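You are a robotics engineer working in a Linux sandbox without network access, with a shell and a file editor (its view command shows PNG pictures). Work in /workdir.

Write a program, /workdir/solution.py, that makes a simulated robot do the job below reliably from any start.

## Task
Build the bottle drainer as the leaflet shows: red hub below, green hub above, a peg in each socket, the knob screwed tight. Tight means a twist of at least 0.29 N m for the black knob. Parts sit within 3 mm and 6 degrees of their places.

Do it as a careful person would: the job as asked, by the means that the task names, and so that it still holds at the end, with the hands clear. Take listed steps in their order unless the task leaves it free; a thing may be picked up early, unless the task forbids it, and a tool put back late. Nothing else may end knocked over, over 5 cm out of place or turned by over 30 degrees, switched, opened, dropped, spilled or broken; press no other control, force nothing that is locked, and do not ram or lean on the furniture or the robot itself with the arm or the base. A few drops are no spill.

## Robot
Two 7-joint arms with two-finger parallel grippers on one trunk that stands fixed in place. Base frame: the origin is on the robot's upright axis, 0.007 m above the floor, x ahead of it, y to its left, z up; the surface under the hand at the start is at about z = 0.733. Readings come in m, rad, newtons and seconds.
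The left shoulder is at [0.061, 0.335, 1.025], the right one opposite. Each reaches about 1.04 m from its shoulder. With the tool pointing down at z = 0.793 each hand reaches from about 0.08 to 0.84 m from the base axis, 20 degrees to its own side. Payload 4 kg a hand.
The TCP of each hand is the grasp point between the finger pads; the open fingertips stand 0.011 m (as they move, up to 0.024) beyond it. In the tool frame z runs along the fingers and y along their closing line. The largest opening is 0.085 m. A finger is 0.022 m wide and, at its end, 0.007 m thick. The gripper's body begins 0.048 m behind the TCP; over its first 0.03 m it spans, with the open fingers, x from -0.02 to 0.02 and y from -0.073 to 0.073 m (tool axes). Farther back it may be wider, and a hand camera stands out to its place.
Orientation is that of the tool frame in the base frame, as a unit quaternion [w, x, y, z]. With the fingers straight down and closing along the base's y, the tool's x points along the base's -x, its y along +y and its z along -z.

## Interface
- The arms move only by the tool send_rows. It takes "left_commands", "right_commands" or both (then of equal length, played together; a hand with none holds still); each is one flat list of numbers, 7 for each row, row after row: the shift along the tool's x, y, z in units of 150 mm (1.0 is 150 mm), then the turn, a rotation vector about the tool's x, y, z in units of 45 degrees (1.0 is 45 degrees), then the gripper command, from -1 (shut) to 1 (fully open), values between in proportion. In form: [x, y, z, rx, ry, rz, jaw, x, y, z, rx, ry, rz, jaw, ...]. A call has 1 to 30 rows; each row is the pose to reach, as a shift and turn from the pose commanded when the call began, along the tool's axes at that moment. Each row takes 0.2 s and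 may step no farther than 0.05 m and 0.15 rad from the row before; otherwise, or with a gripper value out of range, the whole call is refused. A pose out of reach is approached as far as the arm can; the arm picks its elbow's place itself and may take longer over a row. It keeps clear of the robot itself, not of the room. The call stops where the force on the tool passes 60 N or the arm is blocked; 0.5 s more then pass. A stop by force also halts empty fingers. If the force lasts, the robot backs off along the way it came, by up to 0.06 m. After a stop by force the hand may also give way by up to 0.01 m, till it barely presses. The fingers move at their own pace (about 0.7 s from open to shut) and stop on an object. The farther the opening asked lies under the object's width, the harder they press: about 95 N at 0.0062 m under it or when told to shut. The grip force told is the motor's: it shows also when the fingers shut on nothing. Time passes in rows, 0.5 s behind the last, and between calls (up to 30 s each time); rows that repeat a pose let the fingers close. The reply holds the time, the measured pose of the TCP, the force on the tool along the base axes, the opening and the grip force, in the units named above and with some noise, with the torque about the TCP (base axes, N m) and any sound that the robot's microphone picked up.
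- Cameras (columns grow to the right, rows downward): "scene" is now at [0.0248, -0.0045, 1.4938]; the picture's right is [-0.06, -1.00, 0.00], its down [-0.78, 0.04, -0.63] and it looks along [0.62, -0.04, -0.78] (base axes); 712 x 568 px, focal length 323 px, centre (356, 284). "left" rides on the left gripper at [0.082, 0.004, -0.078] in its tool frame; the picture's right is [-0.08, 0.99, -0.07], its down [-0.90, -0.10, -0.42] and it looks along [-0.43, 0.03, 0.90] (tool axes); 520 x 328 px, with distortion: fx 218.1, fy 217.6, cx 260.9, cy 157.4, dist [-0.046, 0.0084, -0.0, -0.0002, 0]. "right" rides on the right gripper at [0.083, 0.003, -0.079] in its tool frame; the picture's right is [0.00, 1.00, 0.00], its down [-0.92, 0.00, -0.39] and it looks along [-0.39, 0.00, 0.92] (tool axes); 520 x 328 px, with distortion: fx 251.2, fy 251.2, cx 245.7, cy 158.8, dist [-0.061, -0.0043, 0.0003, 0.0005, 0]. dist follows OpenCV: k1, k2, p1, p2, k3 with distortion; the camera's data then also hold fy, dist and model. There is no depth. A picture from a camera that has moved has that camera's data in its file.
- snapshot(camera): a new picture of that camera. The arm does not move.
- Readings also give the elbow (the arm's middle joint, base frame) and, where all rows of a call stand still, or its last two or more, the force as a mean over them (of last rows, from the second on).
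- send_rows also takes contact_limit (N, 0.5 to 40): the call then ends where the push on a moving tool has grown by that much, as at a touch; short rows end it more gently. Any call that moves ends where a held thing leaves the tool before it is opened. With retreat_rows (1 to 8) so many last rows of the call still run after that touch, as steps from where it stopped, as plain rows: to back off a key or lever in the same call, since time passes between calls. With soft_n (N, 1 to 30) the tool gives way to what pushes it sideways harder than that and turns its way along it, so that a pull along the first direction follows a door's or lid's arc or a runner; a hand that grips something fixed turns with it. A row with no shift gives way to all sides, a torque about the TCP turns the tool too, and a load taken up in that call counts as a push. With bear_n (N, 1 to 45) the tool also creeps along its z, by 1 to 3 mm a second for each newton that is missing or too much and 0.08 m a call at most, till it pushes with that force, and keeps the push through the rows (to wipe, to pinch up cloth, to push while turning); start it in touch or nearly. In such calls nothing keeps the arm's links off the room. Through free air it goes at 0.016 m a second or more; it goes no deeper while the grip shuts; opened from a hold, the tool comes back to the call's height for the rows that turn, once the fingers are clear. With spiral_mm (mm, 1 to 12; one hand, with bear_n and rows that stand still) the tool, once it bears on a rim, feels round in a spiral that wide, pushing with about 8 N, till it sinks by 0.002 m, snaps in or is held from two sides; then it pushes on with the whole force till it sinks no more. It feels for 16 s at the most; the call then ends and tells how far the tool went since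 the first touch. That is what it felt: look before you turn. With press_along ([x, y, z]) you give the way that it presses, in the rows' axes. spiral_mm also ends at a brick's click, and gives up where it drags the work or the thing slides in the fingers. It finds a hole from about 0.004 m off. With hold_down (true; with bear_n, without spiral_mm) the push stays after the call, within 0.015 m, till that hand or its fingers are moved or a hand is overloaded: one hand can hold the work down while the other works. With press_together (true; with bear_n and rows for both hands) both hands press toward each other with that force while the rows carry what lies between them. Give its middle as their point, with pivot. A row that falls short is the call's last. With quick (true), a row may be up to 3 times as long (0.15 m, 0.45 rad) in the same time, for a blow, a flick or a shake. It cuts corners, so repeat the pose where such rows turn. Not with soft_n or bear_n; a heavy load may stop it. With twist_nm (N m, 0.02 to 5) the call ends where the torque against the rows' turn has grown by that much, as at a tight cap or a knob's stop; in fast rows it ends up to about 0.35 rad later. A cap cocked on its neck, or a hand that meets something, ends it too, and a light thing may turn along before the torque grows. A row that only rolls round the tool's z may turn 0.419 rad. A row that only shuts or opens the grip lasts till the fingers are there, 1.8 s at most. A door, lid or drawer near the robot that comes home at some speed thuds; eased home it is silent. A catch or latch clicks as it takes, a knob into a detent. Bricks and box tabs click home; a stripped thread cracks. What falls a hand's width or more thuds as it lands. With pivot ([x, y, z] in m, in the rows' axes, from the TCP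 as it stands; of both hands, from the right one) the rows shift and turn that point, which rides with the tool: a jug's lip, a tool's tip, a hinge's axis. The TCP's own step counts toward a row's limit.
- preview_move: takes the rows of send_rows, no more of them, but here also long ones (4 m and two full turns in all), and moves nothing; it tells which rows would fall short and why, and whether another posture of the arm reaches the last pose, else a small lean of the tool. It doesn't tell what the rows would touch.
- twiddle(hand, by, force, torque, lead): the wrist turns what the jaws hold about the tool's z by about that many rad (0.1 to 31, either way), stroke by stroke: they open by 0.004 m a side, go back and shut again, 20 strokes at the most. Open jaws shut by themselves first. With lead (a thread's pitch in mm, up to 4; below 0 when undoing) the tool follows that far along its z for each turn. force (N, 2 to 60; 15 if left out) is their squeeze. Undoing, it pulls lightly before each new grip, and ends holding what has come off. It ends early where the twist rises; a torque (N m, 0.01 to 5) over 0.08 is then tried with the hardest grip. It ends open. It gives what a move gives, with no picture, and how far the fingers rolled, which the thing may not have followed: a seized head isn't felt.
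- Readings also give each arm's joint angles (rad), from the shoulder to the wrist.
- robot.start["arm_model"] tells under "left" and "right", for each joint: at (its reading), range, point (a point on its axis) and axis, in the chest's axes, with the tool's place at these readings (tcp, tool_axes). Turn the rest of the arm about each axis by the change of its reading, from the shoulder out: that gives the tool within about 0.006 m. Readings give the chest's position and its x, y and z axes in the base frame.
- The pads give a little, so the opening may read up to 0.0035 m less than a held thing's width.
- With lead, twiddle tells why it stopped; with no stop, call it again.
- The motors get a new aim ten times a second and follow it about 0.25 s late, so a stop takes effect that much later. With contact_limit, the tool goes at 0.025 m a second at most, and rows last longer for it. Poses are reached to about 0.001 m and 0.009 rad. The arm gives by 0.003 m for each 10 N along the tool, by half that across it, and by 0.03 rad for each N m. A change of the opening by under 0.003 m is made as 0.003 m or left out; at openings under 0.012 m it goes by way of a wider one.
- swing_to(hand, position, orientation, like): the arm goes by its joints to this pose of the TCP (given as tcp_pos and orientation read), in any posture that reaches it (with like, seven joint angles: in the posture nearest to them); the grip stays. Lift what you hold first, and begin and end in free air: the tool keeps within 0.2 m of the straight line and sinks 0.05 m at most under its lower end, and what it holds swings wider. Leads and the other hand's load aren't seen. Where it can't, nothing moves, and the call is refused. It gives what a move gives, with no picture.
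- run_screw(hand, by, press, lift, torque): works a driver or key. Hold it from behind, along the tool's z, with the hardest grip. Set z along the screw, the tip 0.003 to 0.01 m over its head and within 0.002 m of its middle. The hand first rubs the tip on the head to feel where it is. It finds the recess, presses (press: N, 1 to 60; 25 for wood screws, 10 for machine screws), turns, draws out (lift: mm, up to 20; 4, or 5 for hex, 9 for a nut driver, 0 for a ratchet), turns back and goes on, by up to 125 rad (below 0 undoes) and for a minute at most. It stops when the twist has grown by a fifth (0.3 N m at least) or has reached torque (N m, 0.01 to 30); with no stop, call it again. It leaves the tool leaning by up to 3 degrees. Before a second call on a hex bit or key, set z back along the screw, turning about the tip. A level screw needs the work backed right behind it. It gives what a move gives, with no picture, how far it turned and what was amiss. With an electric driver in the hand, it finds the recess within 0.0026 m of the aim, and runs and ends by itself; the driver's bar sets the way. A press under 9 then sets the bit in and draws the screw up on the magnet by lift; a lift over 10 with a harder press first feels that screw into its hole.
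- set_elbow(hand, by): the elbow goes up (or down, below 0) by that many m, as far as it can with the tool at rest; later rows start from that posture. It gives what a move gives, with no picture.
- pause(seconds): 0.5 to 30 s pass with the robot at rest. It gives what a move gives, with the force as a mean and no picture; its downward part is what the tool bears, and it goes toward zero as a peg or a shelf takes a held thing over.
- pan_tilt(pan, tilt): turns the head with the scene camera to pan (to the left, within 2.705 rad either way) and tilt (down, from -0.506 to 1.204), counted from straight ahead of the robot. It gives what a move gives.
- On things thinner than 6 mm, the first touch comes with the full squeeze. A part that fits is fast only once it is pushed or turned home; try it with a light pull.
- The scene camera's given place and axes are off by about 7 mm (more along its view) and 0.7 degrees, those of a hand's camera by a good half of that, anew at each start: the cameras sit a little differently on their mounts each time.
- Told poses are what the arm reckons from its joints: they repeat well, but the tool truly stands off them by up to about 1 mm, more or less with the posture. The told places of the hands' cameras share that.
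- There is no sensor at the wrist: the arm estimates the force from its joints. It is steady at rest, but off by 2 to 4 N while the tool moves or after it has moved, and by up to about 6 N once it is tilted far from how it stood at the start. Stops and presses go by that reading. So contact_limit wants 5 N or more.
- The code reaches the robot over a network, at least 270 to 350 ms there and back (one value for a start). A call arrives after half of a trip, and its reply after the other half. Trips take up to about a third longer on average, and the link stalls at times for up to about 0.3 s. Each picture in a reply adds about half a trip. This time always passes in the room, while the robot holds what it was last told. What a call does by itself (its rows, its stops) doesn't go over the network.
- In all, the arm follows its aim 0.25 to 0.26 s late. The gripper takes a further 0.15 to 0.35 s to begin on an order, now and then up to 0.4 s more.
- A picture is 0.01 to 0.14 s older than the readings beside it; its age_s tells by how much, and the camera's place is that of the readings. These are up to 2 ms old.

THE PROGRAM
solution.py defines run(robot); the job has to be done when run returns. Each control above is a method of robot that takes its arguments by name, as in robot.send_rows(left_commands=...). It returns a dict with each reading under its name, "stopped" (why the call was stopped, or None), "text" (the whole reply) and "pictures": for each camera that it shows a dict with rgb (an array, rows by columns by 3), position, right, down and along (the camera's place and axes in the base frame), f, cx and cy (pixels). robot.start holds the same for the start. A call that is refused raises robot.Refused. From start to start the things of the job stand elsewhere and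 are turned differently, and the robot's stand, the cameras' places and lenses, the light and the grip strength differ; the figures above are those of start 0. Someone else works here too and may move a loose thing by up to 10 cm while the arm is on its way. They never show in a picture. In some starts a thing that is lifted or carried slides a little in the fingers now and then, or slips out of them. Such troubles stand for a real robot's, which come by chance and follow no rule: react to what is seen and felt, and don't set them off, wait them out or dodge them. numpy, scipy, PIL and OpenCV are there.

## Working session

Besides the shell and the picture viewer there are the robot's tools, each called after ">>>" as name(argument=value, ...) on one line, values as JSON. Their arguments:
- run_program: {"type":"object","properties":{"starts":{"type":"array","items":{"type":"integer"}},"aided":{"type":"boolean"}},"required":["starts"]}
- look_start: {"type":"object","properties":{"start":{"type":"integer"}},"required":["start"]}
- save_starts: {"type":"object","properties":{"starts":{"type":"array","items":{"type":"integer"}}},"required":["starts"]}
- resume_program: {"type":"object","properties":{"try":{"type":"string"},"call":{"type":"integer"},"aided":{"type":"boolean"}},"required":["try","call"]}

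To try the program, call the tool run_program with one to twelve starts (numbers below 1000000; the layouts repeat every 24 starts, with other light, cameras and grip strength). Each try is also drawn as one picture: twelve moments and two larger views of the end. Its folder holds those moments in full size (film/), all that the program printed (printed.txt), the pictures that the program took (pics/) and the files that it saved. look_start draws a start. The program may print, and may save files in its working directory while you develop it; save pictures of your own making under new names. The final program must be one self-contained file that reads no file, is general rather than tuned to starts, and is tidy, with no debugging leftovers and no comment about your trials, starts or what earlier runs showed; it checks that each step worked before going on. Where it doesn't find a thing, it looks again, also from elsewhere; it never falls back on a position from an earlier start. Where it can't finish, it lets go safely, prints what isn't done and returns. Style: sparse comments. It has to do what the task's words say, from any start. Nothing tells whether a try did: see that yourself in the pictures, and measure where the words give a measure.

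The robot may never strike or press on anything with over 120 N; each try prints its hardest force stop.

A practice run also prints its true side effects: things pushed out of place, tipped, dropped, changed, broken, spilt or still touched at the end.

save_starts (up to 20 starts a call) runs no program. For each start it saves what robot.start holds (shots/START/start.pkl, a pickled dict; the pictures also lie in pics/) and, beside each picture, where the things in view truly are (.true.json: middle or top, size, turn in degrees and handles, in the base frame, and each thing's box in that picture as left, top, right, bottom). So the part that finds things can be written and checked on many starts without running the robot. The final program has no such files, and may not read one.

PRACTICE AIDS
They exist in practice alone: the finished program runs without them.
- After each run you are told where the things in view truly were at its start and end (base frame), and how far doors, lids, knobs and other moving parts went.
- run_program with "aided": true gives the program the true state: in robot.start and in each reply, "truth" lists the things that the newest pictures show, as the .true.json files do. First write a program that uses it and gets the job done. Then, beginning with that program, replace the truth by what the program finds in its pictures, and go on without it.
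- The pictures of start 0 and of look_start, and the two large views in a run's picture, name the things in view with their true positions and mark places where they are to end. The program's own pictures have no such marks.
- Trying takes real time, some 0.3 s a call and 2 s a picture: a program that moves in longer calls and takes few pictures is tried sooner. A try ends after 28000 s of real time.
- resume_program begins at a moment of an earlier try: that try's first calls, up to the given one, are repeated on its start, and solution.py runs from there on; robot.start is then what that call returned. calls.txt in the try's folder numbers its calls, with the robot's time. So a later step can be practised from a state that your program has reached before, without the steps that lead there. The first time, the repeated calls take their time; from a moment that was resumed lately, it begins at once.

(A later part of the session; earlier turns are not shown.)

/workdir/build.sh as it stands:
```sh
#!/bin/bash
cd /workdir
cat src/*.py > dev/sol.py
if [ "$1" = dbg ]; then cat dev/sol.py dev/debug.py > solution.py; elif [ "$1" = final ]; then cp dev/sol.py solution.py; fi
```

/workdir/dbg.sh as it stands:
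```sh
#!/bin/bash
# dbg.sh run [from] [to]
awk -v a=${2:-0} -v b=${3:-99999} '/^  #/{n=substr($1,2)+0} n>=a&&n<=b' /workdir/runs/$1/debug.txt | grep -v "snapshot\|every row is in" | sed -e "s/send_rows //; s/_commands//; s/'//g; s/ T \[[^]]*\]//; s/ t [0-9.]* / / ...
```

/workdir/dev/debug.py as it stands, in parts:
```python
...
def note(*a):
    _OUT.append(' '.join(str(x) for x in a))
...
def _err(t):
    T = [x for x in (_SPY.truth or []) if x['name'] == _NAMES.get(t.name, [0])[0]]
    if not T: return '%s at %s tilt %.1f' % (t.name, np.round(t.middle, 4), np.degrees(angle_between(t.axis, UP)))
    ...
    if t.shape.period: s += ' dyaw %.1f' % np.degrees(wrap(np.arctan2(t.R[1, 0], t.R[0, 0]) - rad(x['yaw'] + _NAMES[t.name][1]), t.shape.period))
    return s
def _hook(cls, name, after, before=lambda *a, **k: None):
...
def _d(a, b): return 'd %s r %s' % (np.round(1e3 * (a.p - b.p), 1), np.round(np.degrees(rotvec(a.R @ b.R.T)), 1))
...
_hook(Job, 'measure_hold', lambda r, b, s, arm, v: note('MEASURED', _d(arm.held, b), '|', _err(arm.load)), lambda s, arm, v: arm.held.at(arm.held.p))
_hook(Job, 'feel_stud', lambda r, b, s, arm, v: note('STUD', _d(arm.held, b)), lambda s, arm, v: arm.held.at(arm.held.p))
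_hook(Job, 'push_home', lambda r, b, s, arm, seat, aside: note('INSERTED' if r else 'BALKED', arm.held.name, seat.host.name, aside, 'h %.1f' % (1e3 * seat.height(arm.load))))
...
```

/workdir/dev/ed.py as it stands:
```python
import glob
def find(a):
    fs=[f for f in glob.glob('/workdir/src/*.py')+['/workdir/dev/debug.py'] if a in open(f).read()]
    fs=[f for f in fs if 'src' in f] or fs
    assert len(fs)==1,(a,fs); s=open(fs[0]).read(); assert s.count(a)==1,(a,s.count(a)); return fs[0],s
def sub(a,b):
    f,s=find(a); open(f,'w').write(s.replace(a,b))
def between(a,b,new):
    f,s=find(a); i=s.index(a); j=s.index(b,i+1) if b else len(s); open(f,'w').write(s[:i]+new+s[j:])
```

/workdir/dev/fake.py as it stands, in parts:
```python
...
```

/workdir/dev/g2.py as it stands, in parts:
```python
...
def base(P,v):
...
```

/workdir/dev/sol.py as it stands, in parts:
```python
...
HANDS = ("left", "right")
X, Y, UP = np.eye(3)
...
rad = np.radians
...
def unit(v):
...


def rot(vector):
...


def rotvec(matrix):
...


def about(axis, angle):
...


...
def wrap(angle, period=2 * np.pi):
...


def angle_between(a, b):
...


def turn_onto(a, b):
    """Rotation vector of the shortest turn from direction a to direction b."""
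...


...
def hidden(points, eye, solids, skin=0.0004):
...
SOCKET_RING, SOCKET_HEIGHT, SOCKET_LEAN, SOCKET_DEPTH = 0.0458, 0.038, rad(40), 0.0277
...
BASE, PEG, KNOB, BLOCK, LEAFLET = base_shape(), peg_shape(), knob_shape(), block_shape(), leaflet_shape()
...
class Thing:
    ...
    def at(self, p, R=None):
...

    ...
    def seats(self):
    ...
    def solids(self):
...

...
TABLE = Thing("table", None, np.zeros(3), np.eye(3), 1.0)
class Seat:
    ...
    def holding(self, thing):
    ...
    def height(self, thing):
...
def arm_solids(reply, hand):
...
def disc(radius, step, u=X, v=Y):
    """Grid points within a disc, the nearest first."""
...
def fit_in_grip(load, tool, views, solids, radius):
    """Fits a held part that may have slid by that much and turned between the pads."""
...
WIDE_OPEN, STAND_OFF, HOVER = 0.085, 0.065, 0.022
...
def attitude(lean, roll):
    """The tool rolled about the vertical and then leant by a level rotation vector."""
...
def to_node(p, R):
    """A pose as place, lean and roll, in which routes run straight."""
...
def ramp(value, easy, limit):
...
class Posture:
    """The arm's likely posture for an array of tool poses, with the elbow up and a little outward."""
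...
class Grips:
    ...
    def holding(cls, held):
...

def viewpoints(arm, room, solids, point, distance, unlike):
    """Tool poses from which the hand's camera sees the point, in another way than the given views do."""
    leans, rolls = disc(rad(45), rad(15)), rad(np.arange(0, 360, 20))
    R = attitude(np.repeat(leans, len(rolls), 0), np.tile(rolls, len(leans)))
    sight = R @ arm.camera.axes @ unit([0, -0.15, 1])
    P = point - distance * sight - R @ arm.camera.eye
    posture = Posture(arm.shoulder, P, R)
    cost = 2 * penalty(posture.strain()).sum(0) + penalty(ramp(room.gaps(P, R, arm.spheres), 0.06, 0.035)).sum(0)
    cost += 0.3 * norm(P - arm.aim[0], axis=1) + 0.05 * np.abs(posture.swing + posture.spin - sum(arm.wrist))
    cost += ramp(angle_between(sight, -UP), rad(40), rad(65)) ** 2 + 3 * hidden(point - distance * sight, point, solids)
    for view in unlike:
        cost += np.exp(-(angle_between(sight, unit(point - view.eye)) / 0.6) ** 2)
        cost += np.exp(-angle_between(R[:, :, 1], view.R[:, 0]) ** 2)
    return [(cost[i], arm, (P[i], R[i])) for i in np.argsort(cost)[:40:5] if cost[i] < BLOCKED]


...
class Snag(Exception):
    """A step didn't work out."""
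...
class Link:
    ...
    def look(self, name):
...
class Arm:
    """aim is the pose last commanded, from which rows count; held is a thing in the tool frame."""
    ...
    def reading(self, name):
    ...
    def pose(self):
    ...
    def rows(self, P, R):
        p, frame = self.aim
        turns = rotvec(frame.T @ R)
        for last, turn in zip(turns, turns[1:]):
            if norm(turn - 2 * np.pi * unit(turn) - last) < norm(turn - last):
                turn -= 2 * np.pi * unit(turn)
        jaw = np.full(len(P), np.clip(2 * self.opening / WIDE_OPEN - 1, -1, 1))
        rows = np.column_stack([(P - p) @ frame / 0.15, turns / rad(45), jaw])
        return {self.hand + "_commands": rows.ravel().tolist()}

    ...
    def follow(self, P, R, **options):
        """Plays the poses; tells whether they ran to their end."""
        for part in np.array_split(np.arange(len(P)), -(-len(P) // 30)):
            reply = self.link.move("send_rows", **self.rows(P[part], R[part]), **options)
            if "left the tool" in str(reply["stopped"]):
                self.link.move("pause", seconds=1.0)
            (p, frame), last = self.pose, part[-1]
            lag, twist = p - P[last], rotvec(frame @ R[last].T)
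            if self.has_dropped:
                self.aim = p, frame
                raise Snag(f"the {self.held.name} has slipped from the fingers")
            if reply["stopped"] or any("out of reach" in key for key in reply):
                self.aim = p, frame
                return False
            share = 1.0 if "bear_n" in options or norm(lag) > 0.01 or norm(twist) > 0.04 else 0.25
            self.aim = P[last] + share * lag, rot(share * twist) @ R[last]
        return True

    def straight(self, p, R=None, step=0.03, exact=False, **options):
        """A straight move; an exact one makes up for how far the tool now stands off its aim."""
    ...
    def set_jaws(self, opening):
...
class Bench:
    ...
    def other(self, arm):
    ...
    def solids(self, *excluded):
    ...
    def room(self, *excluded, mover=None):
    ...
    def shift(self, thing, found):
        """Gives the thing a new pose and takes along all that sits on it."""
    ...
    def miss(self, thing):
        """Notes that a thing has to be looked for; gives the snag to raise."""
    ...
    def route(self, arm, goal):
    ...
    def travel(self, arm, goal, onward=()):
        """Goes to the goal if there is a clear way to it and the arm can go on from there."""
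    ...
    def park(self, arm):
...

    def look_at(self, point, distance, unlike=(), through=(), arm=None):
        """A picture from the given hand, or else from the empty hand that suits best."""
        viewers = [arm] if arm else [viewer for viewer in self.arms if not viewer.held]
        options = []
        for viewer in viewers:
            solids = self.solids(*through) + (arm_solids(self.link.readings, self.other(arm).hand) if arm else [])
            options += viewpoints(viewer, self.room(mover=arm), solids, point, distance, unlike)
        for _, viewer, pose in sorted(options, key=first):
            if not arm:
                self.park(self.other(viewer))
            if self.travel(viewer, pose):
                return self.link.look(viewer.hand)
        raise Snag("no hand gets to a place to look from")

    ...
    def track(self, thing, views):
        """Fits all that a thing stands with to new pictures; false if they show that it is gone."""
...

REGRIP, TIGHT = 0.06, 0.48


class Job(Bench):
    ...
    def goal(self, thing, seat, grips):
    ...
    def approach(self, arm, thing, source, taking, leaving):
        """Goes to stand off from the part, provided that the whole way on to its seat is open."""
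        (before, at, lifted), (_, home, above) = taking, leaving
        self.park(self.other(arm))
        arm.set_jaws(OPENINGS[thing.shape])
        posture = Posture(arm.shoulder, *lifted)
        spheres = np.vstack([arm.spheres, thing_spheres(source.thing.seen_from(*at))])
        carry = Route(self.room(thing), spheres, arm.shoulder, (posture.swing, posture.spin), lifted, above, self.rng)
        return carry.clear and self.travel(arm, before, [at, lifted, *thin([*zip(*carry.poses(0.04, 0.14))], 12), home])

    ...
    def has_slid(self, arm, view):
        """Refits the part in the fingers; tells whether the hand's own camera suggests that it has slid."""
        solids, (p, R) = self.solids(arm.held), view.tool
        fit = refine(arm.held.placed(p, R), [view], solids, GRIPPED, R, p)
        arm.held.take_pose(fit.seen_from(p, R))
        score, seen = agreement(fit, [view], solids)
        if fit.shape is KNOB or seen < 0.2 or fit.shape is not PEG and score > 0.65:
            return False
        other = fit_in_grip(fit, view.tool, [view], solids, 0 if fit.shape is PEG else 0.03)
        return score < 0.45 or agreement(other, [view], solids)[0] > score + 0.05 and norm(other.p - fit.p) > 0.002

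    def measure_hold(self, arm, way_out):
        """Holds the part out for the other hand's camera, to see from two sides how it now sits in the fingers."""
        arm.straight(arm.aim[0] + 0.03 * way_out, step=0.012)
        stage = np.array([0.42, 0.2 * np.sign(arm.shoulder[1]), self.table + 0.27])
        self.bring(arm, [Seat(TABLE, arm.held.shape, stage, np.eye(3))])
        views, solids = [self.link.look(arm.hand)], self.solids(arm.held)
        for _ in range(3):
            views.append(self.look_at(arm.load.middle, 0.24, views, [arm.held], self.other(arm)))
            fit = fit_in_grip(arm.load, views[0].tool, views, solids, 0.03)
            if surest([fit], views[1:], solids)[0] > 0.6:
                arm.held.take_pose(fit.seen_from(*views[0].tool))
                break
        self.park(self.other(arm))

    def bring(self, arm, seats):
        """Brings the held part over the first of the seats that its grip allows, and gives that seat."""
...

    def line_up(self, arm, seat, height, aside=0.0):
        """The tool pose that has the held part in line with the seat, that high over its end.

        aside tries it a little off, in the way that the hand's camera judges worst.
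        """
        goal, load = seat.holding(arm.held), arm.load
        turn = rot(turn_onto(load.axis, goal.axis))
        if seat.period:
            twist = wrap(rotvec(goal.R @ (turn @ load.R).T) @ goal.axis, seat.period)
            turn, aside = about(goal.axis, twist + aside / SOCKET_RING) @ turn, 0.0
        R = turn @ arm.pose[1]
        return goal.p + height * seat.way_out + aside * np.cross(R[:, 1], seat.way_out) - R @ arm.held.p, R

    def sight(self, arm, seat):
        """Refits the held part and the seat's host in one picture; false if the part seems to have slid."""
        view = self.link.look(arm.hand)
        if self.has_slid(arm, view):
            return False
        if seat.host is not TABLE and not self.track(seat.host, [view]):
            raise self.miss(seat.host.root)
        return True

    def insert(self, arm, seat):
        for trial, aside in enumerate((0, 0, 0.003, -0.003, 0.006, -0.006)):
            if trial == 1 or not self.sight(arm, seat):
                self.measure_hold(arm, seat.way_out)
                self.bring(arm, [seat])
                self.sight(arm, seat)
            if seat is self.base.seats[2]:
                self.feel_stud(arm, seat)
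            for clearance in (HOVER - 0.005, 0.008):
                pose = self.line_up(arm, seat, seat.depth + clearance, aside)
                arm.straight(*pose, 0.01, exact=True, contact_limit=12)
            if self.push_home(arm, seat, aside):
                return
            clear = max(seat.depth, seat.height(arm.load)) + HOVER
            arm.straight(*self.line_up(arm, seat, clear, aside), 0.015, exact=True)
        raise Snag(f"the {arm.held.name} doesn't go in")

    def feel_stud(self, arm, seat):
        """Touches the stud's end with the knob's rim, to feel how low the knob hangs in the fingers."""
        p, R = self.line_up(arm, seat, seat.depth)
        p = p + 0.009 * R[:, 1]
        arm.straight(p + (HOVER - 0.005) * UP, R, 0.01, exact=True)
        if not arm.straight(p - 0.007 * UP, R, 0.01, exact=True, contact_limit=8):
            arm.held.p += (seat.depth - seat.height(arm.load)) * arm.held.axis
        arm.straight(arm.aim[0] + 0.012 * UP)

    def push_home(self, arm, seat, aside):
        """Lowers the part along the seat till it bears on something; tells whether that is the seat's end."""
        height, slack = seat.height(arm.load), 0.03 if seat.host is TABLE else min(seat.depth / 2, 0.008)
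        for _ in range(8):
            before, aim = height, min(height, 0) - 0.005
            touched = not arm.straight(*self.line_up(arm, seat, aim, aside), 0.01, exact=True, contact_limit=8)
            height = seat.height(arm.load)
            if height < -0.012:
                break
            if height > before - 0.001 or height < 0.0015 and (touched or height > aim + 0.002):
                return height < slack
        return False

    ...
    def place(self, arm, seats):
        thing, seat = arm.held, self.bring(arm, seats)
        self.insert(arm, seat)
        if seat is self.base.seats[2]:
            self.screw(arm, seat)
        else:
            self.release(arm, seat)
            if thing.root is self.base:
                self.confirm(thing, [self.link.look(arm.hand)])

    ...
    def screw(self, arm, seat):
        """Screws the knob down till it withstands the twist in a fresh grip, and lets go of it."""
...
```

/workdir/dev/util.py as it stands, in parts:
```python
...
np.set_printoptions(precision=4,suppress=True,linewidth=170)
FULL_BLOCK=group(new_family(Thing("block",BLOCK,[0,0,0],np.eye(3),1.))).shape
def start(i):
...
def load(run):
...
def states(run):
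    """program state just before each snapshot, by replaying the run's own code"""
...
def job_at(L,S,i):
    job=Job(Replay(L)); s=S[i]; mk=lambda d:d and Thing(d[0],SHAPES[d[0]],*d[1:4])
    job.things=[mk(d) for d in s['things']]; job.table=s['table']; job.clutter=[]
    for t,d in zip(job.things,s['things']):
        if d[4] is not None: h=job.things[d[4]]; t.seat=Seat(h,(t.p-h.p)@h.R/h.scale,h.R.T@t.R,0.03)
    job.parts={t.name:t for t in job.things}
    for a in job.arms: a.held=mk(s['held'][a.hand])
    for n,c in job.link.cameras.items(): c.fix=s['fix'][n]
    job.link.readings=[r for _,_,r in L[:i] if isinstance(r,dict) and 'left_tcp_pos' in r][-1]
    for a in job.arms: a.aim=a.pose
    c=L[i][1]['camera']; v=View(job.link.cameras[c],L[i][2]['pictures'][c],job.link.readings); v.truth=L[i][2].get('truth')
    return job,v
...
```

```bash
cd /workdir/dev && sed -i 's/new_family/with_pegs/; s/    job.parts={t.name:t for t in job.things}/    job.base=job.things[0]/' util.py && W=150 ../dbg.sh 015_start97 185 215 | grep -v "^TRACK" | head -30; cat > m1.py <<'EOF'
from util import *
L,S=states('015_start97')
for i in S:
    c=L[i][1]['camera']
    if S[i]['held'].get(c):
        job,v=job_at(L,S,i); arm=job.arms[HANDS.index(c)]
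        if arm.pose[0][2]>1.08:
            o=job.other(arm); print(i,c,arm.held.name,arm.pose[0],np.degrees(to_node(*arm.pose)[3:]))
            for d in (0.24,0.3,0.36):
                vp=viewpoints(o,job.room(mover=o),job.solids(arm.held)+arm_solids(job.link.readings,c),arm.load.middle,d,[v])
                print('  ',d,[(round(x[0],1),round(job.route(o,x[2]).cost,1)) for x in vp[:3]])
EOF
python m1.py
```

```text
HOLD  phi 10 ag 0.76 vis 0.71 d [ 0.4 -0.1 -0.2] r [ 0.   0.1 -0. ] | peg err [-0.7  0.1  0.2] tilt 0.3/0
  #187 {right: 7} p [0.6473,-0.1326,0.8994] F [0.0,-0.7,1.0] w 0.012 54.7 
HOLD SLID phi 10 ag 0.59 vis 0.71 d [ 0.3 -0.   1.4] r [ 0.  -0.3 -0. ] | peg err [-1.1  1.4  1.3] tilt 39.9/39
  #189 {right: 3} p [0.6426,-0.1513,0.9216] F [1.1,0.0,-1.2] w 0.012 54.6 
  #191 {right: 8} p [0.421,-0.2015,1.1308] F [0.0,1.1,-1.1] w 0.012 54.2 
SNAG no hand gets to a place to look from
  #194 {right: 8} p [0.5994,-0.2705,0.8999] F [-0.3,-1.0,0.6] w 0.012 54.7 
HOLD SLID phi 10 ag 0.55 vis 0.73 d [-0.1 -0.1  0.1] r [ 0.  -0.1 -0. ] | peg err [-1.1  1.   0. ] tilt 0.2/1
  #196 {right: 3} p [0.5993,-0.2708,0.9302] F [-0.7,0.0,0.0] w 0.012 54.5 
  #198 {right: 7} p [0.4198,-0.2002,1.1314] F [-1.0,-0.8,-1.2] w 0.012 54.6 
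  #201 {left: 22} p [0.4429,-0.0706,1.1694] F [0.3,1.8,-0.4] w 0.0303 0.1 
SNAG no hand gets to a place to look from
  #204 {left: 22} p [0.2806,0.7667,1.0856] F [-0.1,-0.3,0.1] w 0.0303 0.1 
  #206 {right: 8} p [0.5996,-0.2715,0.8996] F [0.8,-0.1,0.0] w 0.012 54.5 
HOLD SLID phi 10 ag 0.66 vis 0.71 d [-0.3 -0.  -0. ] r [ 0.  -0.1 -0. ] | peg err [-1.6  0.6 -0.2] tilt 0.2/2
  #208 {right: 3} p [0.5993,-0.2709,0.931] F [0.2,0.2,-1.2] w 0.012 54.7 
  #210 {right: 7} p [0.42,-0.2,1.1315] F [0.4,0.1,0.3] w 0.012 54.4 
  #213 {left: 22} p [0.4417,-0.0692,1.1702] F [0.1,-0.1,-1.3] w 0.0303 0.1 
192 right peg [ 0.421  -0.2015  1.1308] [ -7.0004  -7.0404 -44.8416]
   0.24 []
   0.3 [(np.float64(3.5), np.float64(0.9)), (np.float64(3.8), np.float64(0.9)), (np.float64(4.4), np.float64(0.9))]
   0.36 [(np.float64(1.9), np.float64(0.9)), (np.float64(3.6), np.float64(0.9)), (np.float64(3.8), np.float64(0.9))]
199 right peg [ 0.4198 -0.2002  1.1314] [ -2.4056  -9.6379 -14.7636]
   0.24 [(np.float64(4.5), np.float64(0.9))]
   0.3 [(np.float64(3.4), np.float64(0.9)), (np.float64(3.5), np.float64(0.9)), (np.float64(3.7), np.float64(0.9))]
   0.36 [(np.float64(3.4), np.float64(0.9)), (np.float64(3.5), np.float64(0.9)), (np.float64(3.6), np.float64(1.0))]
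211 right peg [ 0.42   -0.2     1.1315] [ -2.2898  -9.4158 -15.1057]
   0.24 [(np.float64(4.4), np.float64(0.9))]
   0.3 [(np.float64(3.4), np.float64(0.9)), (np.float64(3.5), np.float64(0.9)), (np.float64(3.7), np.float64(0.9))]
   0.36 [(np.float64(3.4), np.float64(0.9)), (np.float64(3.5), np.float64(0.9)), (np.float64(3.6), np.float64(1.0))]
274 right green hub [ 0.419  -0.2001  1.0954] [-14.9453 -26.2269 -30.0004]
   0.24 []
   0.3 [(np.float64(3.3), np.float64(0.9)), (np.float64(3.5), np.float64(0.9)), (np.float64(3.8), np.float64(0.9))]
   0.36 [(np.float64(3.3), np.float64(0.9)), (np.float64(3.4), np.float64(0.8)), (np.float64(3.5), np.float64(1.0))]
281 right green hub [ 0.4173 -0.1978  1.0966] [-15.3208 -26.6366 -30.0619]
   0.24 []
   0.3 [(np.float64(3.3), np.float64(0.9)), (np.float64(3.5), np.float64(0.9)), (np.float64(3.7), np.float64(0.9))]
   0.36 [(np.float64(3.3), np.float64(0.9)), (np.float64(3.4), np.float64(0.8)), (np.float64(3.5), np.float64(1.0))]
288 right green hub [ 0.4175 -0.199   1.0972] [-15.2644 -26.8827 -30.0619]
   0.24 []
   0.3 [(np.float64(3.3), np.float64(0.9)), (np.float64(3.5), np.float64(0.9)), (np.float64(3.7), np.float64(0.9))]
   0.36 [(np.float64(3.3), np.float64(0.9)), (np.float64(3.4), np.float64(0.8)), (np.float64(3.5), np.float64(1.0))]
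295 right green hub [ 0.4162 -0.1993  1.0978] [-15.6478 -26.9175 -30.0928]
   0.24 []
   0.3 [(np.float64(3.3), np.float64(0.9)), (np.float64(3.5), np.float64(0.9)), (np.float64(3.8), np.float64(0.9))]
   0.36 [(np.float64(3.3), np.float64(0.9)), (np.float64(3.4), np.float64(0.8)), (np.float64(3.5), np.float64(1.0))]
```

```bash
cd /workdir/dev && python - <<'EOF'
from ed import *
sub('''def viewpoints(arm, room, solids, point, distance, unlike):
    """Tool poses from which the hand's camera sees the point, in another way than the given views do."""
    leans, rolls = disc(rad(45), rad(15)), rad(np.arange(0, 360, 20))
''','''def viewpoints(arm, room, solids, point, distance, along, unlike):
    """Tool poses from which the hand's camera sees the point roughly along a direction, but unlike the given views."""
    leans, rolls = disc(rad(45), rad(15)) + turn_onto(-UP, along), rad(np.arange(0, 360, 20))
''')
sub('''    cost += ramp(angle_between(sight, -UP), rad(40), rad(65)) ** 2 + 3 * hidden(point - distance * sight, point, solids)
''','''    cost += ramp(angle_between(sight, along), rad(40), rad(65)) ** 2
    cost += 3 * hidden(point - distance * sight, point, solids)
''')
sub("through=(), arm=None):","through=(), arm=None, along=-UP):")
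sub("solids, point, distance, unlike)","solids, point, distance, along, unlike)")
between('''        stage = np.array([0.42''','''            fit = fit_in_grip(arm.load''','''        viewer, side = self.other(arm), np.sign(arm.shoulder[1]) * Y
        if not self.travel(arm, (0.47 * X + 0.14 * side + (self.table + 0.42) * UP, attitude(0 * UP, np.pi))):
            raise Snag(f"the {arm.held.name} can't be held out to look at")
        views, solids = [self.link.look(arm.hand)], self.solids(arm.held)
        for _ in range(3):
            views.append(self.look_at(arm.load.middle, 0.26, views[1:], [arm.held], viewer, side))
''')
sub('''                break
        self.park(self.other(arm))
''','''                break
        self.park(viewer)
''')
# asides in two directions, spiral for the knob
between('''    def line_up(self''','''    def sight(self''','''    def line_up(self, arm, seat, height, aside=(0, 0)):
        """The tool pose that has the held part in line with the seat, that high over its end.

        aside puts it a little off: along the pads (or, with a keyed part, round its axis) and across them.
        """
        goal, load, (along, across) = seat.holding(arm.held), arm.load, aside
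        turn = rot(turn_onto(load.axis, goal.axis))
        if seat.period:
            twist = wrap(rotvec(goal.R @ (turn @ load.R).T) @ goal.axis, seat.period)
            turn, along = about(goal.axis, twist + along / SOCKET_RING) @ turn, 0
        R = turn @ arm.pose[1]
        offset = height * seat.way_out + along * np.cross(R[:, 1], seat.way_out) + across * R[:, 1]
        return goal.p + offset - R @ arm.held.p, R

''')
between('''    def insert(self''','''    def push_home(self''','''    def insert(self, arm, seat):
        for trial, aside in enumerate(ASIDES):
            if trial == 1 or not self.sight(arm, seat):
                self.measure_hold(arm, seat.way_out)
                self.bring(arm, [seat])
                self.sight(arm, seat)
            for clearance in (HOVER - 0.005, 0.008):
                pose = self.line_up(arm, seat, seat.depth + clearance, aside)
                arm.straight(*pose, 0.01, exact=True, contact_limit=12)
            if self.push_home(arm, seat, aside):
                return
            clear = max(seat.depth, seat.height(arm.load)) + HOVER
            arm.straight(*self.line_up(arm, seat, clear, aside), 0.015, exact=True)
        raise Snag(f"the {arm.held.name} doesn't go in")

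    def start_thread(self, arm, seat):
        """Touches the stud's end with the knob's rim, then feels for where the knob sinks below that."""
        self.sight(arm, seat)
        p, R = self.line_up(arm, seat, seat.depth, (0, 0.008))
        arm.straight(p + (HOVER - 0.005) * UP, R, 0.01, exact=True)
        if not arm.straight(p - 0.007 * UP, R, 0.01, exact=True, contact_limit=8):
            arm.held.p += (seat.depth - seat.height(arm.load)) * arm.held.axis
            arm.straight(arm.aim[0] + 0.008 * UP)
            arm.straight(*self.line_up(arm, seat, seat.depth + 0.006), exact=True)
            if not self.push_home(arm, seat, (0, 0)):
                arm.straight(arm.aim[0], bear_n=8, spiral_mm=5, press_along=(-UP @ arm.aim[1]).tolist())
                arm.aim = arm.pose
            if -0.004 < seat.height(arm.load) < seat.depth / 2:
                return self.shift(self.base, self.base.at([*arm.load.p[:2], self.base.p[2]]))
        arm.straight(arm.aim[0] + (HOVER + 0.01) * UP)
        raise Snag("the knob doesn't go onto the stud")

''')
sub('''        self.insert(arm, seat)
        if seat is self.base.seats[2]:
            self.screw(arm, seat)
        else:
''','''        if thing.shape is KNOB and seat.host is self.base:
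            self.start_thread(arm, seat)
            self.screw(arm, seat)
        else:
            self.insert(arm, seat)
''')
sub('''REGRIP, TIGHT = 0.06, 0.48
''','''REGRIP, TIGHT = 0.06, 0.48
ASIDES = 0.001 * np.array([(0, 0), (0, 0), (3, 0), (-3, 0), (0, 2.5), (0, -2.5), (6, 0), (-6, 0)])
''')
sub('''        if fit.shape is KNOB or seen < 0.2 or''','''        if seen < 0.2 or''')
sub('''        solids, (p, R) = self.solids(arm.held), view.tool
''','''        if arm.held.shape is KNOB:
            return False
        solids, (p, R) = self.solids(arm.held), view.tool
''')
sub("_hook(Job, 'feel_stud', lambda r, b, s, arm, v: note('STUD', _d(arm.held, b))","_hook(Job, 'start_thread', lambda r, b, s, arm, v: note('STUD', _d(arm.held, b), 'h %.1f' % (1e3 * v.height(arm.load)), _err(s.base))")
EOF
cd ..; ./build.sh dbg; python dev/fake.py; cd dev; cat > m1.py <<'EOF'
from util import *
L,S=states('015_start97')
job,v=job_at(L,S,192); arm=job.arms[1]; o=job.arms[0]; side=-Y
p,R=0.47*X+0.14*side+(job.table+.42)*UP,attitude(0*UP,np.pi)
print(job.route(arm,(p,R)).cost)
r=dict(job.link.readings); r['right_tcp_pos']=p; x,y,z,w=Rotation.from_matrix(R).as_quat(); r['right_orientation']=[w,x,y,z]; r['right_elbow']=arm.shoulder+Posture(arm.shoulder,p,R).upper; job.link.readings=r
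for d in (0.22,0.26):
  vp=viewpoints(o,job.room(mover=o),job.solids(arm.held)+arm_solids(r,'right'),arm.load.middle,d,side,[])
  for x in vp[:4]: print(d,round(x[0],1),round(job.route(o,x[2]).cost,1),x[2][0],unit(arm.load.middle-x[2][0]-x[2][1]@o.camera.eye),x[2][1][:,2])
EOF
python m1.py; cd ..;  grep "TURNED\|bear_n" runs/015_start103/debug.txt | tail -8 | sed -e "s/send_rows //; s/_commands//; s/'//g; s/, /,/g; s/ q \[[^]]*\]//" | cut -c1-200
```

```text
undefined set()
unused set()
unknown attrs {'BLEND'}
0.20889258219724252
0.22 0.3 1.0 [ 0.5069 -0.01    1.063 ] [-0.516  -0.8564 -0.0177] [-0.4395 -0.8791  0.1843]
0.22 0.4 1.0 [ 0.4767 -0.0074  1.0617] [-0.4264 -0.8839  0.192 ] [-0.2594 -0.908   0.3289]
0.22 0.4 1.0 [ 0.5466 -0.0218  1.0754] [-0.3936 -0.8922 -0.2215] [-0.514  -0.8567 -0.0442]
0.22 0.5 1.0 [ 0.4797 -0.0038  1.074 ] [-0.4557 -0.8532  0.2538] [-0.2594 -0.908   0.3289]
0.26 0.2 0.9 [0.5166 0.0321 1.1213] [-0.4028 -0.8412 -0.3608] [-0.3666 -0.9165 -0.1603]
0.26 0.3 0.9 [0.5066 0.032  1.0769] [-0.3601 -0.9243 -0.1266] [-0.3151 -0.9453  0.0849]
0.26 0.3 0.9 [0.4824 0.0288 1.1599] [-0.3757 -0.8722 -0.3133] [-0.1907 -0.9534 -0.2337]
0.26 0.3 0.9 [0.5257 0.0205 1.1643] [-0.4375 -0.6992 -0.5655] [-0.4119 -0.8238 -0.3894]
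  #582 {right: 30,bear_n: 32,twist_nm: 0.48,press_along: [-0.0,-0.0,1.0]} t 1022.8 p [0.4633,-0.1508,0.9848] F [-2.6,-4.6,31.9] T [-0.25,0.45,0.14] w 0.042 51.5 
TURNED 1.62 False h -7.0
  #589 {right: 30,bear_n: 32,twist_nm: 0.48,press_along: [-0.0,-0.0,1.0]} t 1040.5 p [0.4634,-0.1515,0.9857] F [-4.6,-4.3,31.5] T [-0.34,0.25,0.11] w 0.042 53.8 
TURNED 1.62 False h -6.1
  #596 {right: 30,bear_n: 32,twist_nm: 0.48,press_along: [0.0,0.0,1.0]} t 1059.0 p [0.4631,-0.1508,0.9847] F [-2.2,0.3,-0.8] T [-0.04,0.0,-0.01] w 0.042 51.0 [stopped in row 29 (right hand): the torqu
TURNED 1.52 True h -7.1
  #603 {right: 30,bear_n: 32,twist_nm: 0.48,press_along: [0.0,0.0,1.0]} t 1071.1 p [0.4625,-0.153,0.9849] F [-2.4,0.5,-1.0] T [0.23,0.26,-0.11] w 0.042 51.6 [stopped in row 6 (right hand): the torque 
TURNED 0.07 True h -6.9
```

```bash
cd /workdir/dev && python - <<'EOF'
from ed import *
sub('''        if self.has_slid(arm, view):
            return False
        if seat.host is not TABLE and not self.track(seat.host, [view]):
            raise self.miss(seat.host.root)
        return True
''','''        if seat.host is not TABLE and not self.track(seat.host, [view]):
            raise self.miss(seat.host.root)
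        return not self.has_slid(arm, view)
''')
sub("0.26, views[1:]","0.24, views[1:]")
EOF
cat >> debug.py <<'EOF'

DROP = {}
_follow = Arm.follow
_st = {'armed': False, 'rng': None, 'n': {}}
def _arm_drop(s, arm, t, *a):
    _st['rng'] = _st['rng'] or np.random.default_rng(int(1e4 * abs(s.link.robot.start['left_tcp_pos'][1])) + len(open(__file__).read()) if '__file__' in globals() else 1)
    p, most = DROP.get(t.name, (0, 0))
    _st['armed'] = not getattr(t, '_dropped', False) and _st['n'].get(t.name, 0) < most and _st['rng'].random() < p
_hook(Job, 'grasp', lambda *a: None, _arm_drop)
def _f(arm, P, R, **o):
    if _st['armed'] and arm.held and len(P) > 5 and not o:
        _st['armed'] = False; t = arm.held; t._dropped = True; _st['n'][t.name] = _st['n'].get(t.name, 0) + 1
        k = _st['rng'].integers(1, len(P) + 1); _follow(arm, P[:k], R[:k]); note('DROP', t.name, np.round(arm.load.p, 2))
        arm.set_jaws(float(arm.reading('width')) + 0.012); arm.set_jaws(0.0); P, R = P[k - 1:], R[k - 1:]
    return _follow(arm, P, R, **o)
Arm.follow = _f
EOF
sed -i "s/ + len(open(__file__).read()) if '__file__' in globals() else 1)/ + DROP.get('seed', 0))/" debug.py
cat > ../build.sh <<'EOF'
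#!/bin/bash
cd /workdir
cat src/*.py > dev/sol.py
if [ "$1" = dbg ]; then cat dev/sol.py dev/debug.py > solution.py; [ -n "$2" ] && echo "DROP = $2" >> solution.py; elif [ "$1" = final ]; then cp dev/sol.py solution.py; fi
python dev/fake.py | grep -v "set()\|{'BLEND'}"; true
EOF
cd ..; ./build.sh dbg
```

```text
(no output)
```

>>> run_program(starts=[97,100,115,102], aided=true)

```text
start 97: the program ran to its end; ended at 1052 s after 513 calls; force stops 0; side effects: none; picture: runs/016_start97/film.png
truly, at the start (base frame, m): drainer base middle [0.681, -0.007, 0.839], turned -45.0 degrees; white peg middle [0.566, 0.249, 0.804], turned 18.0 degrees; white peg middle [0.617, 0.245, 0.804], turned -72.0 degrees; white peg middle [0.668, 0.242, 0.804], turned -10.0 degrees; white peg middle [0.563, 0.2, 0.804], turned 89.0 degrees; white peg middle [0.614, 0.197, 0.804], turned 154.0 degrees; white peg middle [0.665, 0.194, 0.804], turned 93.0 degrees; red hub middle [0.459, 0.239, 0.775], turned -115.0 degrees; white peg middle [0.597, -0.221, 0.804], turned -53.0 degrees; white peg middle [0.648, -0.219, 0.804], turned -14.0 degrees; white peg middle [0.698, -0.216, 0.804], turned 75.0 degrees; white peg middle [0.599, -0.27, 0.804], turned -80.0 degrees; white peg middle [0.65, -0.268, 0.804], turned 22.0 degrees; white peg middle [0.701, -0.265, 0.804], turned -92.0 degrees; green hub middle [0.456, -0.083, 0.775], turned 173.0 degrees; black knob middle [0.602, -0.343, 0.749], turned -84.0 degrees
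truly, at the end (base frame, m): drainer base middle [0.682, -0.006, 0.839], turned -44.0 degrees; white peg middle [0.614, -0.026, 0.826], turned -6.0 degrees; white peg middle [0.732, 0.044, 0.913], turned -63.0 degrees; white peg middle [0.613, 0.011, 0.912], turned -57.0 degrees; white peg middle [0.7, 0.063, 0.826], turned 118.0 degrees; white peg middle [0.752, -0.025, 0.912], turned 150.0 degrees; white peg middle [0.663, 0.062, 0.912], turned 121.0 degrees; red hub middle [0.683, -0.007, 0.806], turned 136.0 degrees; white peg middle [0.752, 0.013, 0.826], turned -26.0 degrees; white peg middle [0.665, -0.076, 0.826], turned -23.0 degrees; white peg middle [0.632, -0.058, 0.913], turned 104.0 degrees; white peg middle [0.734, -0.057, 0.826], turned -86.0 degrees; white peg middle [0.631, 0.043, 0.826], turned 37.0 degrees; white peg middle [0.702, -0.076, 0.912], turned -90.0 degrees; green hub middle [0.682, -0.007, 0.892], turned -164.0 degrees; black knob middle [0.682, -0.006, 0.953], turned 6.0 degrees
truly, parts that move: green mailer right front ear turns from 90 (shut) to 0 (open) degrees: -0 at the start, -0 to -0 on the way, -0 at the end; green mailer front wall turns from 90 (shut) to 0 (open) degrees: 0 at the start, 0 to 0 on the way, 0 at the end
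The drainer is built and the knob is tight.

calls 514 real 980 cpu 60

start 100: the program ran to its end; ended at 1123 s after 530 calls; force stops 0; side effects: none; picture: runs/016_start100/film.png
truly, at the start (base frame, m): drainer base middle [0.544, 0.008, 0.849], turned 63.0 degrees; white peg middle [0.445, 0.251, 0.814], turned -127.0 degrees; white peg middle [0.495, 0.249, 0.814], turned 17.0 degrees; white peg middle [0.545, 0.248, 0.814], turned -149.0 degrees; white peg middle [0.443, 0.203, 0.814], turned 15.0 degrees; white peg middle [0.493, 0.201, 0.814], turned 174.0 degrees; white peg middle [0.543, 0.2, 0.814], turned 75.0 degrees; red hub middle [0.328, 0.085, 0.786], turned -22.0 degrees; white peg middle [0.559, -0.171, 0.814], turned 50.0 degrees; white peg middle [0.608, -0.165, 0.814], turned 144.0 degrees; white peg middle [0.658, -0.159, 0.814], turned -47.0 degrees; white peg middle [0.565, -0.219, 0.814], turned 68.0 degrees; white peg middle [0.614, -0.213, 0.814], turned 89.0 degrees; white peg middle [0.664, -0.207, 0.814], turned -75.0 degrees; green hub middle [0.419, -0.199, 0.786], turned -107.0 degrees; black knob middle [0.623, -0.371, 0.76], turned 175.0 degrees
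truly, at the end (base frame, m): drainer base middle [0.545, 0.008, 0.849], turned 63.0 degrees; white peg middle [0.615, 0.013, 0.836], turned -97.0 degrees; white peg middle [0.608, -0.023, 0.921], turned 16.0 degrees; white peg middle [0.604, 0.048, 0.921], turned 172.0 degrees; white peg middle [0.513, -0.055, 0.836], turned -1.0 degrees; white peg middle [0.576, 0.072, 0.836], turned 162.0 degrees; white peg middle [0.474, 0.004, 0.836], turned 85.0 degrees; red hub middle [0.544, 0.008, 0.816], turned -57.0 degrees; white peg middle [0.505, 0.067, 0.836], turned 81.0 degrees; white peg middle [0.54, 0.079, 0.921], turned 158.0 degrees; white peg middle [0.55, -0.062, 0.921], turned -24.0 degrees; white peg middle [0.584, -0.051, 0.836], turned 60.0 degrees; white peg middle [0.481, 0.04, 0.921], turned 112.0 degrees; white peg middle [0.486, -0.031, 0.921], turned -48.0 degrees; green hub middle [0.545, 0.008, 0.901], turned 64.0 degrees; black knob middle [0.545, 0.008, 0.961], turned -130.0 degrees
truly, parts that move: green mailer right front ear turns from 90 (shut) to 0 (open) degrees: -0 at the start, -0 to -0 on the way, -0 at the end
The drainer is built and the knob is tight.
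SNAG the green hub has slipped from the fingers | SNAG the green hub isn't where it should be
calls 531 real 1111 cpu 78

start 115: the program ran to its end; ended at 1484 s after 701 calls; force stops 0; side effects: none; picture: runs/016_start115/film.png
truly, at the start (base frame, m): drainer base middle [0.558, 0.168, 0.84], turned -150.0 degrees; white peg middle [0.559, 0.434, 0.806], turned -153.0 degrees; white peg middle [0.605, 0.448, 0.806], turned 70.0 degrees; white peg middle [0.651, 0.461, 0.806], turned 6.0 degrees; white peg middle [0.572, 0.39, 0.806], turned -91.0 degrees; white peg middle [0.618, 0.403, 0.806], turned 124.0 degrees; white peg middle [0.664, 0.417, 0.806], turned -14.0 degrees; red hub middle [0.396, 0.484, 0.78], turned -111.0 degrees; white peg middle [0.6, 0.015, 0.806], turned -77.0 degrees; white peg middle [0.646, 0.005, 0.806], turned -115.0 degrees; white peg middle [0.693, -0.006, 0.806], turned -110.0 degrees; white peg middle [0.589, -0.029, 0.806], turned 142.0 degrees; white peg middle [0.636, -0.04, 0.806], turned 152.0 degrees; white peg middle [0.683, -0.051, 0.806], turned -93.0 degrees; green hub middle [0.495, -0.053, 0.78], turned -2.0 degrees; black knob middle [0.908, 0.034, 0.755], turned 150.0 degrees
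truly, at the end (base frame, m): drainer base middle [0.558, 0.169, 0.84], turned -150.0 degrees; white peg middle [0.592, 0.111, 0.909], turned -176.0 degrees; white peg middle [0.524, 0.228, 0.909], turned 38.0 degrees; white peg middle [0.524, 0.111, 0.909], turned -23.0 degrees; white peg middle [0.557, 0.237, 0.828], turned 59.0 degrees; white peg middle [0.491, 0.169, 0.909], turned -165.0 degrees; white peg middle [0.592, 0.228, 0.909], turned -38.0 degrees; red hub middle [0.558, 0.169, 0.808], turned 31.0 degrees; white peg middle [0.617, 0.136, 0.827], turned -45.0 degrees; white peg middle [0.499, 0.135, 0.827], turned -33.0 degrees; white peg middle [0.626, 0.169, 0.909], turned -116.0 degrees; white peg middle [0.616, 0.204, 0.827], turned 146.0 degrees; white peg middle [0.499, 0.203, 0.827], turned 166.0 degrees; white peg middle [0.558, 0.102, 0.827], turned -74.0 degrees; green hub middle [0.558, 0.169, 0.89], turned 30.0 degrees; black knob middle [0.558, 0.169, 0.947], turned -138.0 degrees
The drainer is built and the knob is tight.
MOVED red hub [0.396, 0.484, 0.78] [0.394, 0.493, 0.78] -111 | MEASURED d [0. 0. 0.] r [0. 0. 0.] | red hub err [-21.2   0. | SNAG the base isn't where it should be | MEASURED d [0. 0. 0.] r [0. 0. 0.] | red hub err [-19.6  -0. | BALKED red hub table [0. 0.] h 37.3 | MEASURED d [0. 0. 0.] r [0. 0. 0.] | red hub err [-22.3  -0. | BALKED red hub table [0. 0.] h 36.4 | MEASURED d [0. 0. 0.] r [0. 0. 0.] | red hub err [-21.6  -0. | BALKED red hub table [0.003 0.   ] h 36.1 | MEASURED d [0. 0. 0.] r [0. 0. 0.] | red hub err [-21.1  -0. | BALKED red hub table [-0.003  0.   ] h 35.3 | MEASURED d [0. 0. 0.] r [0. 0. 0.] | red hub err [-19.7  -0. | BALKED red hub table [0.     0.0025] h 35.0 | MEASURED d [0. 0. 0.] r [0. 0. 0.] |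 red hub err [-21.6  -1. | BALKED red hub table [ 0.     -0.0025] h 34.3 | MEASURED d [0. 0. 0.] r [0. 0. 0.] | red hub err [-19.4  -0. | BALKED red hub table [0.006 0.  
calls 702 real 1388 cpu 158

start 102: the program ran to its end; ended at 953 s after 482 calls; force stops 0; side effects: none; picture: runs/016_start102/film.png
truly, at the start (base frame, m): drainer base middle [0.541, -0.138, 0.844], turned -90.0 degrees; white peg middle [0.645, 0.033, 0.81], turned 100.0 degrees; white peg middle [0.694, 0.028, 0.81], turned 178.0 degrees; white peg middle [0.743, 0.023, 0.81], turned -166.0 degrees; white peg middle [0.64, -0.014, 0.81], turned 85.0 degrees; white peg middle [0.689, -0.019, 0.81], turned -130.0 degrees; white peg middle [0.738, -0.024, 0.81], turned -159.0 degrees; red hub middle [0.448, -0.371, 0.782], turned -43.0 degrees; white peg middle [0.585, -0.356, 0.81], turned 55.0 degrees; white peg middle [0.633, -0.369, 0.81], turned 102.0 degrees; white peg middle [0.68, -0.381, 0.81], turned -134.0 degrees; white peg middle [0.573, -0.402, 0.81], turned -27.0 degrees; white peg middle [0.621, -0.414, 0.81], turned 78.0 degrees; white peg middle [0.668, -0.427, 0.81], turned -174.0 degrees; green hub middle [0.456, 0.036, 0.782], turned -125.0 degrees; black knob middle [0.374, -0.469, 0.757], turned 90.0 degrees
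truly, at the end (base frame, m): drainer base middle [0.542, -0.138, 0.844], turned -89.0 degrees; white peg middle [0.603, -0.172, 0.831], turned 87.0 degrees; white peg middle [0.482, -0.173, 0.831], turned 147.0 degrees; white peg middle [0.577, -0.078, 0.915], turned 176.0 degrees; white peg middle [0.602, -0.102, 0.831], turned 73.0 degrees; white peg middle [0.542, -0.068, 0.831], turned -132.0 degrees; white peg middle [0.611, -0.138, 0.915], turned 180.0 degrees; red hub middle [0.542, -0.137, 0.812], turned 151.0 degrees; white peg middle [0.543, -0.207, 0.831], turned 27.0 degrees; white peg middle [0.507, -0.197, 0.915], turned 124.0 degrees; white peg middle [0.508, -0.077, 0.915], turned -124.0 degrees; white peg middle [0.577, -0.198, 0.915], turned 78.0 degrees; white peg middle [0.473, -0.137, 0.915], turned 80.0 degrees; white peg middle [0.482, -0.103, 0.831], turned -145.0 degrees; green hub middle [0.542, -0.137, 0.895], turned -150.0 degrees; black knob middle [0.542, -0.138, 0.954], turned -98.0 degrees
The drainer is built and the knob is tight.

calls 483 real 950 cpu 51
```

```bash
cd /workdir && cat > ev.sh <<'EOF'
#!/bin/bash
# ev.sh run [from] [to] : events with call numbers
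awk -v a=${2:-0} -v b=${3:-99999} '/^  #/{n=substr($1,2)+0; next} n>=a&&n<=b{print n, $0}' /workdir/runs/$1/debug.txt | grep -v "${V:-^$}" | grep "${G:-.}" | tr -s ' ' | cut -c1-${W:-170}
EOF
chmod +x ev.sh; ./ev.sh 016_start115 35 110; echo ...; G="SNAG\|LOCATED\|FIND\|INSERTED.*table\|GRASP [rgk]\|STUD\|ROUTE" ./ev.sh 016_start115 110
```

```text
38 TRACK base True ag 0.84 vis 0.99 d [-0.2 0.5 -0.1] r [ 0. -0. -0.1] | base err [-0.5 0.6 -1.4] tilt 0.0/0 dyaw -0.8
41 GRASP red hub left
42 TRACK red hub True ag 0.71 vis 1.00 d [-1. 1.2 0.4] r [-0. -0. -0.3] | red hub err [-1.1 2.2 -2. ] tilt 0.0/0 dyaw -0.3
45 TRACK red hub True ag 0.76 vis 1.65 d [ 0.1 -1.4 0.7] r [-0. -0. 0.1] | red hub err [-1.1 0.8 -1.4] tilt 0.0/0 dyaw -0.3
47 MOVED red hub [0.396, 0.484, 0.78] [0.394, 0.493, 0.78] -111.0 -112.0
48 HOLD SLID phi 48 ag 0.13 vis 0.86 d [-0.5 0.3 0. ] r [-0. 0. 0.1] | red hub err [ 1.4 -7.7 36.3] tilt 0.1/0 dyaw 0.7
63 MEASURED d [0. 0. 0.] r [0. 0. 0.] | red hub err [-21.2 0.4 30.5] tilt 48.0/48 dyaw 11.9
66 TRACK base False ag 0.36 vis 0.35 d [0. 0. 0.] r [0. 0. 0.] | base err [-0.5 0.6 -1.4] tilt 0.0/0 dyaw -1.1
66 SNAG the base isn't where it should be
69 SEARCH base 0.77 base err [-0.7 -0.2 -1.3] tilt 0.0/0 dyaw -1.5
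69 FIND base 1 0.77 base err [-0.7 -0.2 -1.3] tilt 0.0/0 dyaw -1.5
75 SEARCH base 0.81 base err [-0.1 -0.1 -1. ] tilt 0.0/0 dyaw 0.2
75 FIND base 3 0.81 base err [-0.1 -0.1 -1. ] tilt 0.0/0 dyaw 0.2
75 LOCATED None False base err [-0.1 -0.1 -1. ] tilt 0.0/0 dyaw 0.2
80 HOLD SLID phi 48 ag 0.05 vis 0.86 d [-0.6 0.1 -0.4] r [-0. -0. 0.] | red hub err [-2.8 12. 35.8] tilt 1.0/4 dyaw 0.7
95 MEASURED d [0. 0. 0.] r [0. 0. 0.] | red hub err [-19.6 -0.1 32.4] tilt 48.6/44 dyaw 8.9
98 HOLD SLID phi 48 ag 0.06 vis 0.86 d [-0.2 0.1 -0. ] r [0. 0.1 0. ] | red hub err [-1.8 9.1 35.1] tilt 1.1/0 dyaw 0.1
101 BALKED red hub table [0. 0.] h 37.3
...
264 INSERTED red hub table [-0.006 0. ] h 9.2
272 GRASP red hub left
273 SNAG the red hub has shifted
279 GRASP red hub left
443 GRASP green hub left
580 GRASP knob right
593 INSERTED knob table [0. 0.] h -0.0
601 GRASP knob left
617 STUD d [ 0.1 -0. -0.5] r [0. 0. 0.] h -1.4 base err [-0.6 0.5 -1.2] tilt 0.0/0 dyaw 0.2
```

```bash
cd /workdir && n=$(G="GRASP green" ./ev.sh 016_start100 | head -1 | cut -d' ' -f1); ./ev.sh 016_start100 $n $((n+62))
```

```text
194 GRASP green hub right
195 TRACK green hub True ag 0.82 vis 1.00 d [-0.6 -0.3 0.1] r [-0. 0. -0.1] | green hub err [-0.1 0.4 -1.7] tilt 0.0/0 dyaw -0.5
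198 TRACK green hub True ag 0.79 vis 1.93 d [-0. 0.1 0.3] r [ 0. -0. -0.1] | green hub err [-0.1 0.5 -1.4] tilt 0.0/0 dyaw -0.6
201 HOLD phi 15 ag 0.79 vis 0.71 d [-0.3 0.1 -0.8] r [-0.1 -0.6 -0.1] | green hub err [-0.3 0.1 0.6] tilt 0.6/0 dyaw -0.5
204 SNAG the green hub has slipped from the fingers
204 SNAG the green hub isn't where it should be
207 SEARCH green hub 0.00 None
207 FIND green hub 1 0.17 green hub err [ 47.2 290.5 118.3] tilt 0.7/118 dyaw -11.2
210 SEARCH green hub 0.00 None
210 FIND green hub 2 0.29 green hub err [ 2.6 -22. 7.2] tilt 74.3/118 dyaw 6.1
213 SEARCH green hub 0.00 None
213 FIND green hub 3 0.70 green hub err [-0.2 0.8 -0.6] tilt 118.9/118 dyaw 24.8
219 SEARCH green hub 0.00 None
219 FIND green hub 3 0.65 green hub err [-0. 0.8 -0.5] tilt 118.2/118 dyaw 5.5
219 LOCATED None False green hub err [-0. 0.8 -0.5] tilt 118.2/118 dyaw 5.5
223 TRACK base True ag 0.71 vis 0.79 d [ 0.1 -0. 0. ] r [ 0. -0. -0.1] | base err [ 1.7 -0.5 -1.3] tilt 0.0/0 dyaw -2.5
226 GRASP green hub right
227 TRACK green hub True ag 0.63 vis 1.00 d [0.1 0.9 0.2] r [-0. 0. -0.] | green hub err [ 0.1 1.6 -0.4] tilt 118.2/118 dyaw 5.4
230 TRACK green hub True ag 0.64 vis 1.61 d [ 0.1 -0.1 0.5] r [-0. 0. -0.4] | green hub err [0. 1.4 0.1] tilt 118.2/118 dyaw 5.1
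233 HOLD phi 55 ag 0.70 vis 1.00 d [ 0.3 0.3 -0.8] r [ 0. -0.4 0.3] | green hub err [0.4 0.4 0.6] tilt 117.6/118 dyaw 5.9
236 TRACK base True ag 0.70 vis 0.21 d [-0.1 0.5 -0.1] r [ 0. -0. 0.] | base err [ 1.7 0.1 -1.3] tilt 0.0/0 dyaw -2.3
236 HOLD phi 55 ag 0.60 vis 1.00 d [-0.1 -0.2 0.2] r [0.2 0.1 0.1] | green hub err [ 1.5 0.3 -1.1] tilt 0.7/0 dyaw 0.4
239 INSERTED green hub base [0. 0.] h -0.2
242 TRACK base True ag 0.69 vis 0.84 d [ 0.2 -0.9 0.2] r [ 0. -0. 0.1] | green hub err [ 0.9 -0.8 -0.9] tilt 0.0/0 dyaw -0.3
242 CONFIRM ag 0.69 vis 0.98 h 0.5 | green hub err [ 1.1 -1.1 -0.5] tilt 0.4/0 dyaw -0.5
247 GRASP peg right
248 TRACK block True ag 0.76 vis 1.00 d [ 0.4 -0.2 0.2] r [0. 0. 0.1] | peg err [ 0.1 -0.2 -0.9] tilt 0.0/0
251 TRACK block True ag 0.77 vis 1.85 d [-0.1 0.2 0.1] r [ 0. 0. -0.] | peg err [-0. -0.1 -0.7] tilt 0.0/0
254 HOLD phi 40 ag 0.68 vis 0.76 d [ 0.2 0.1 -0.3] r [-0. 0.1 0. ] | peg err [0.2 0.9 0.7] tilt 0.1/0
```

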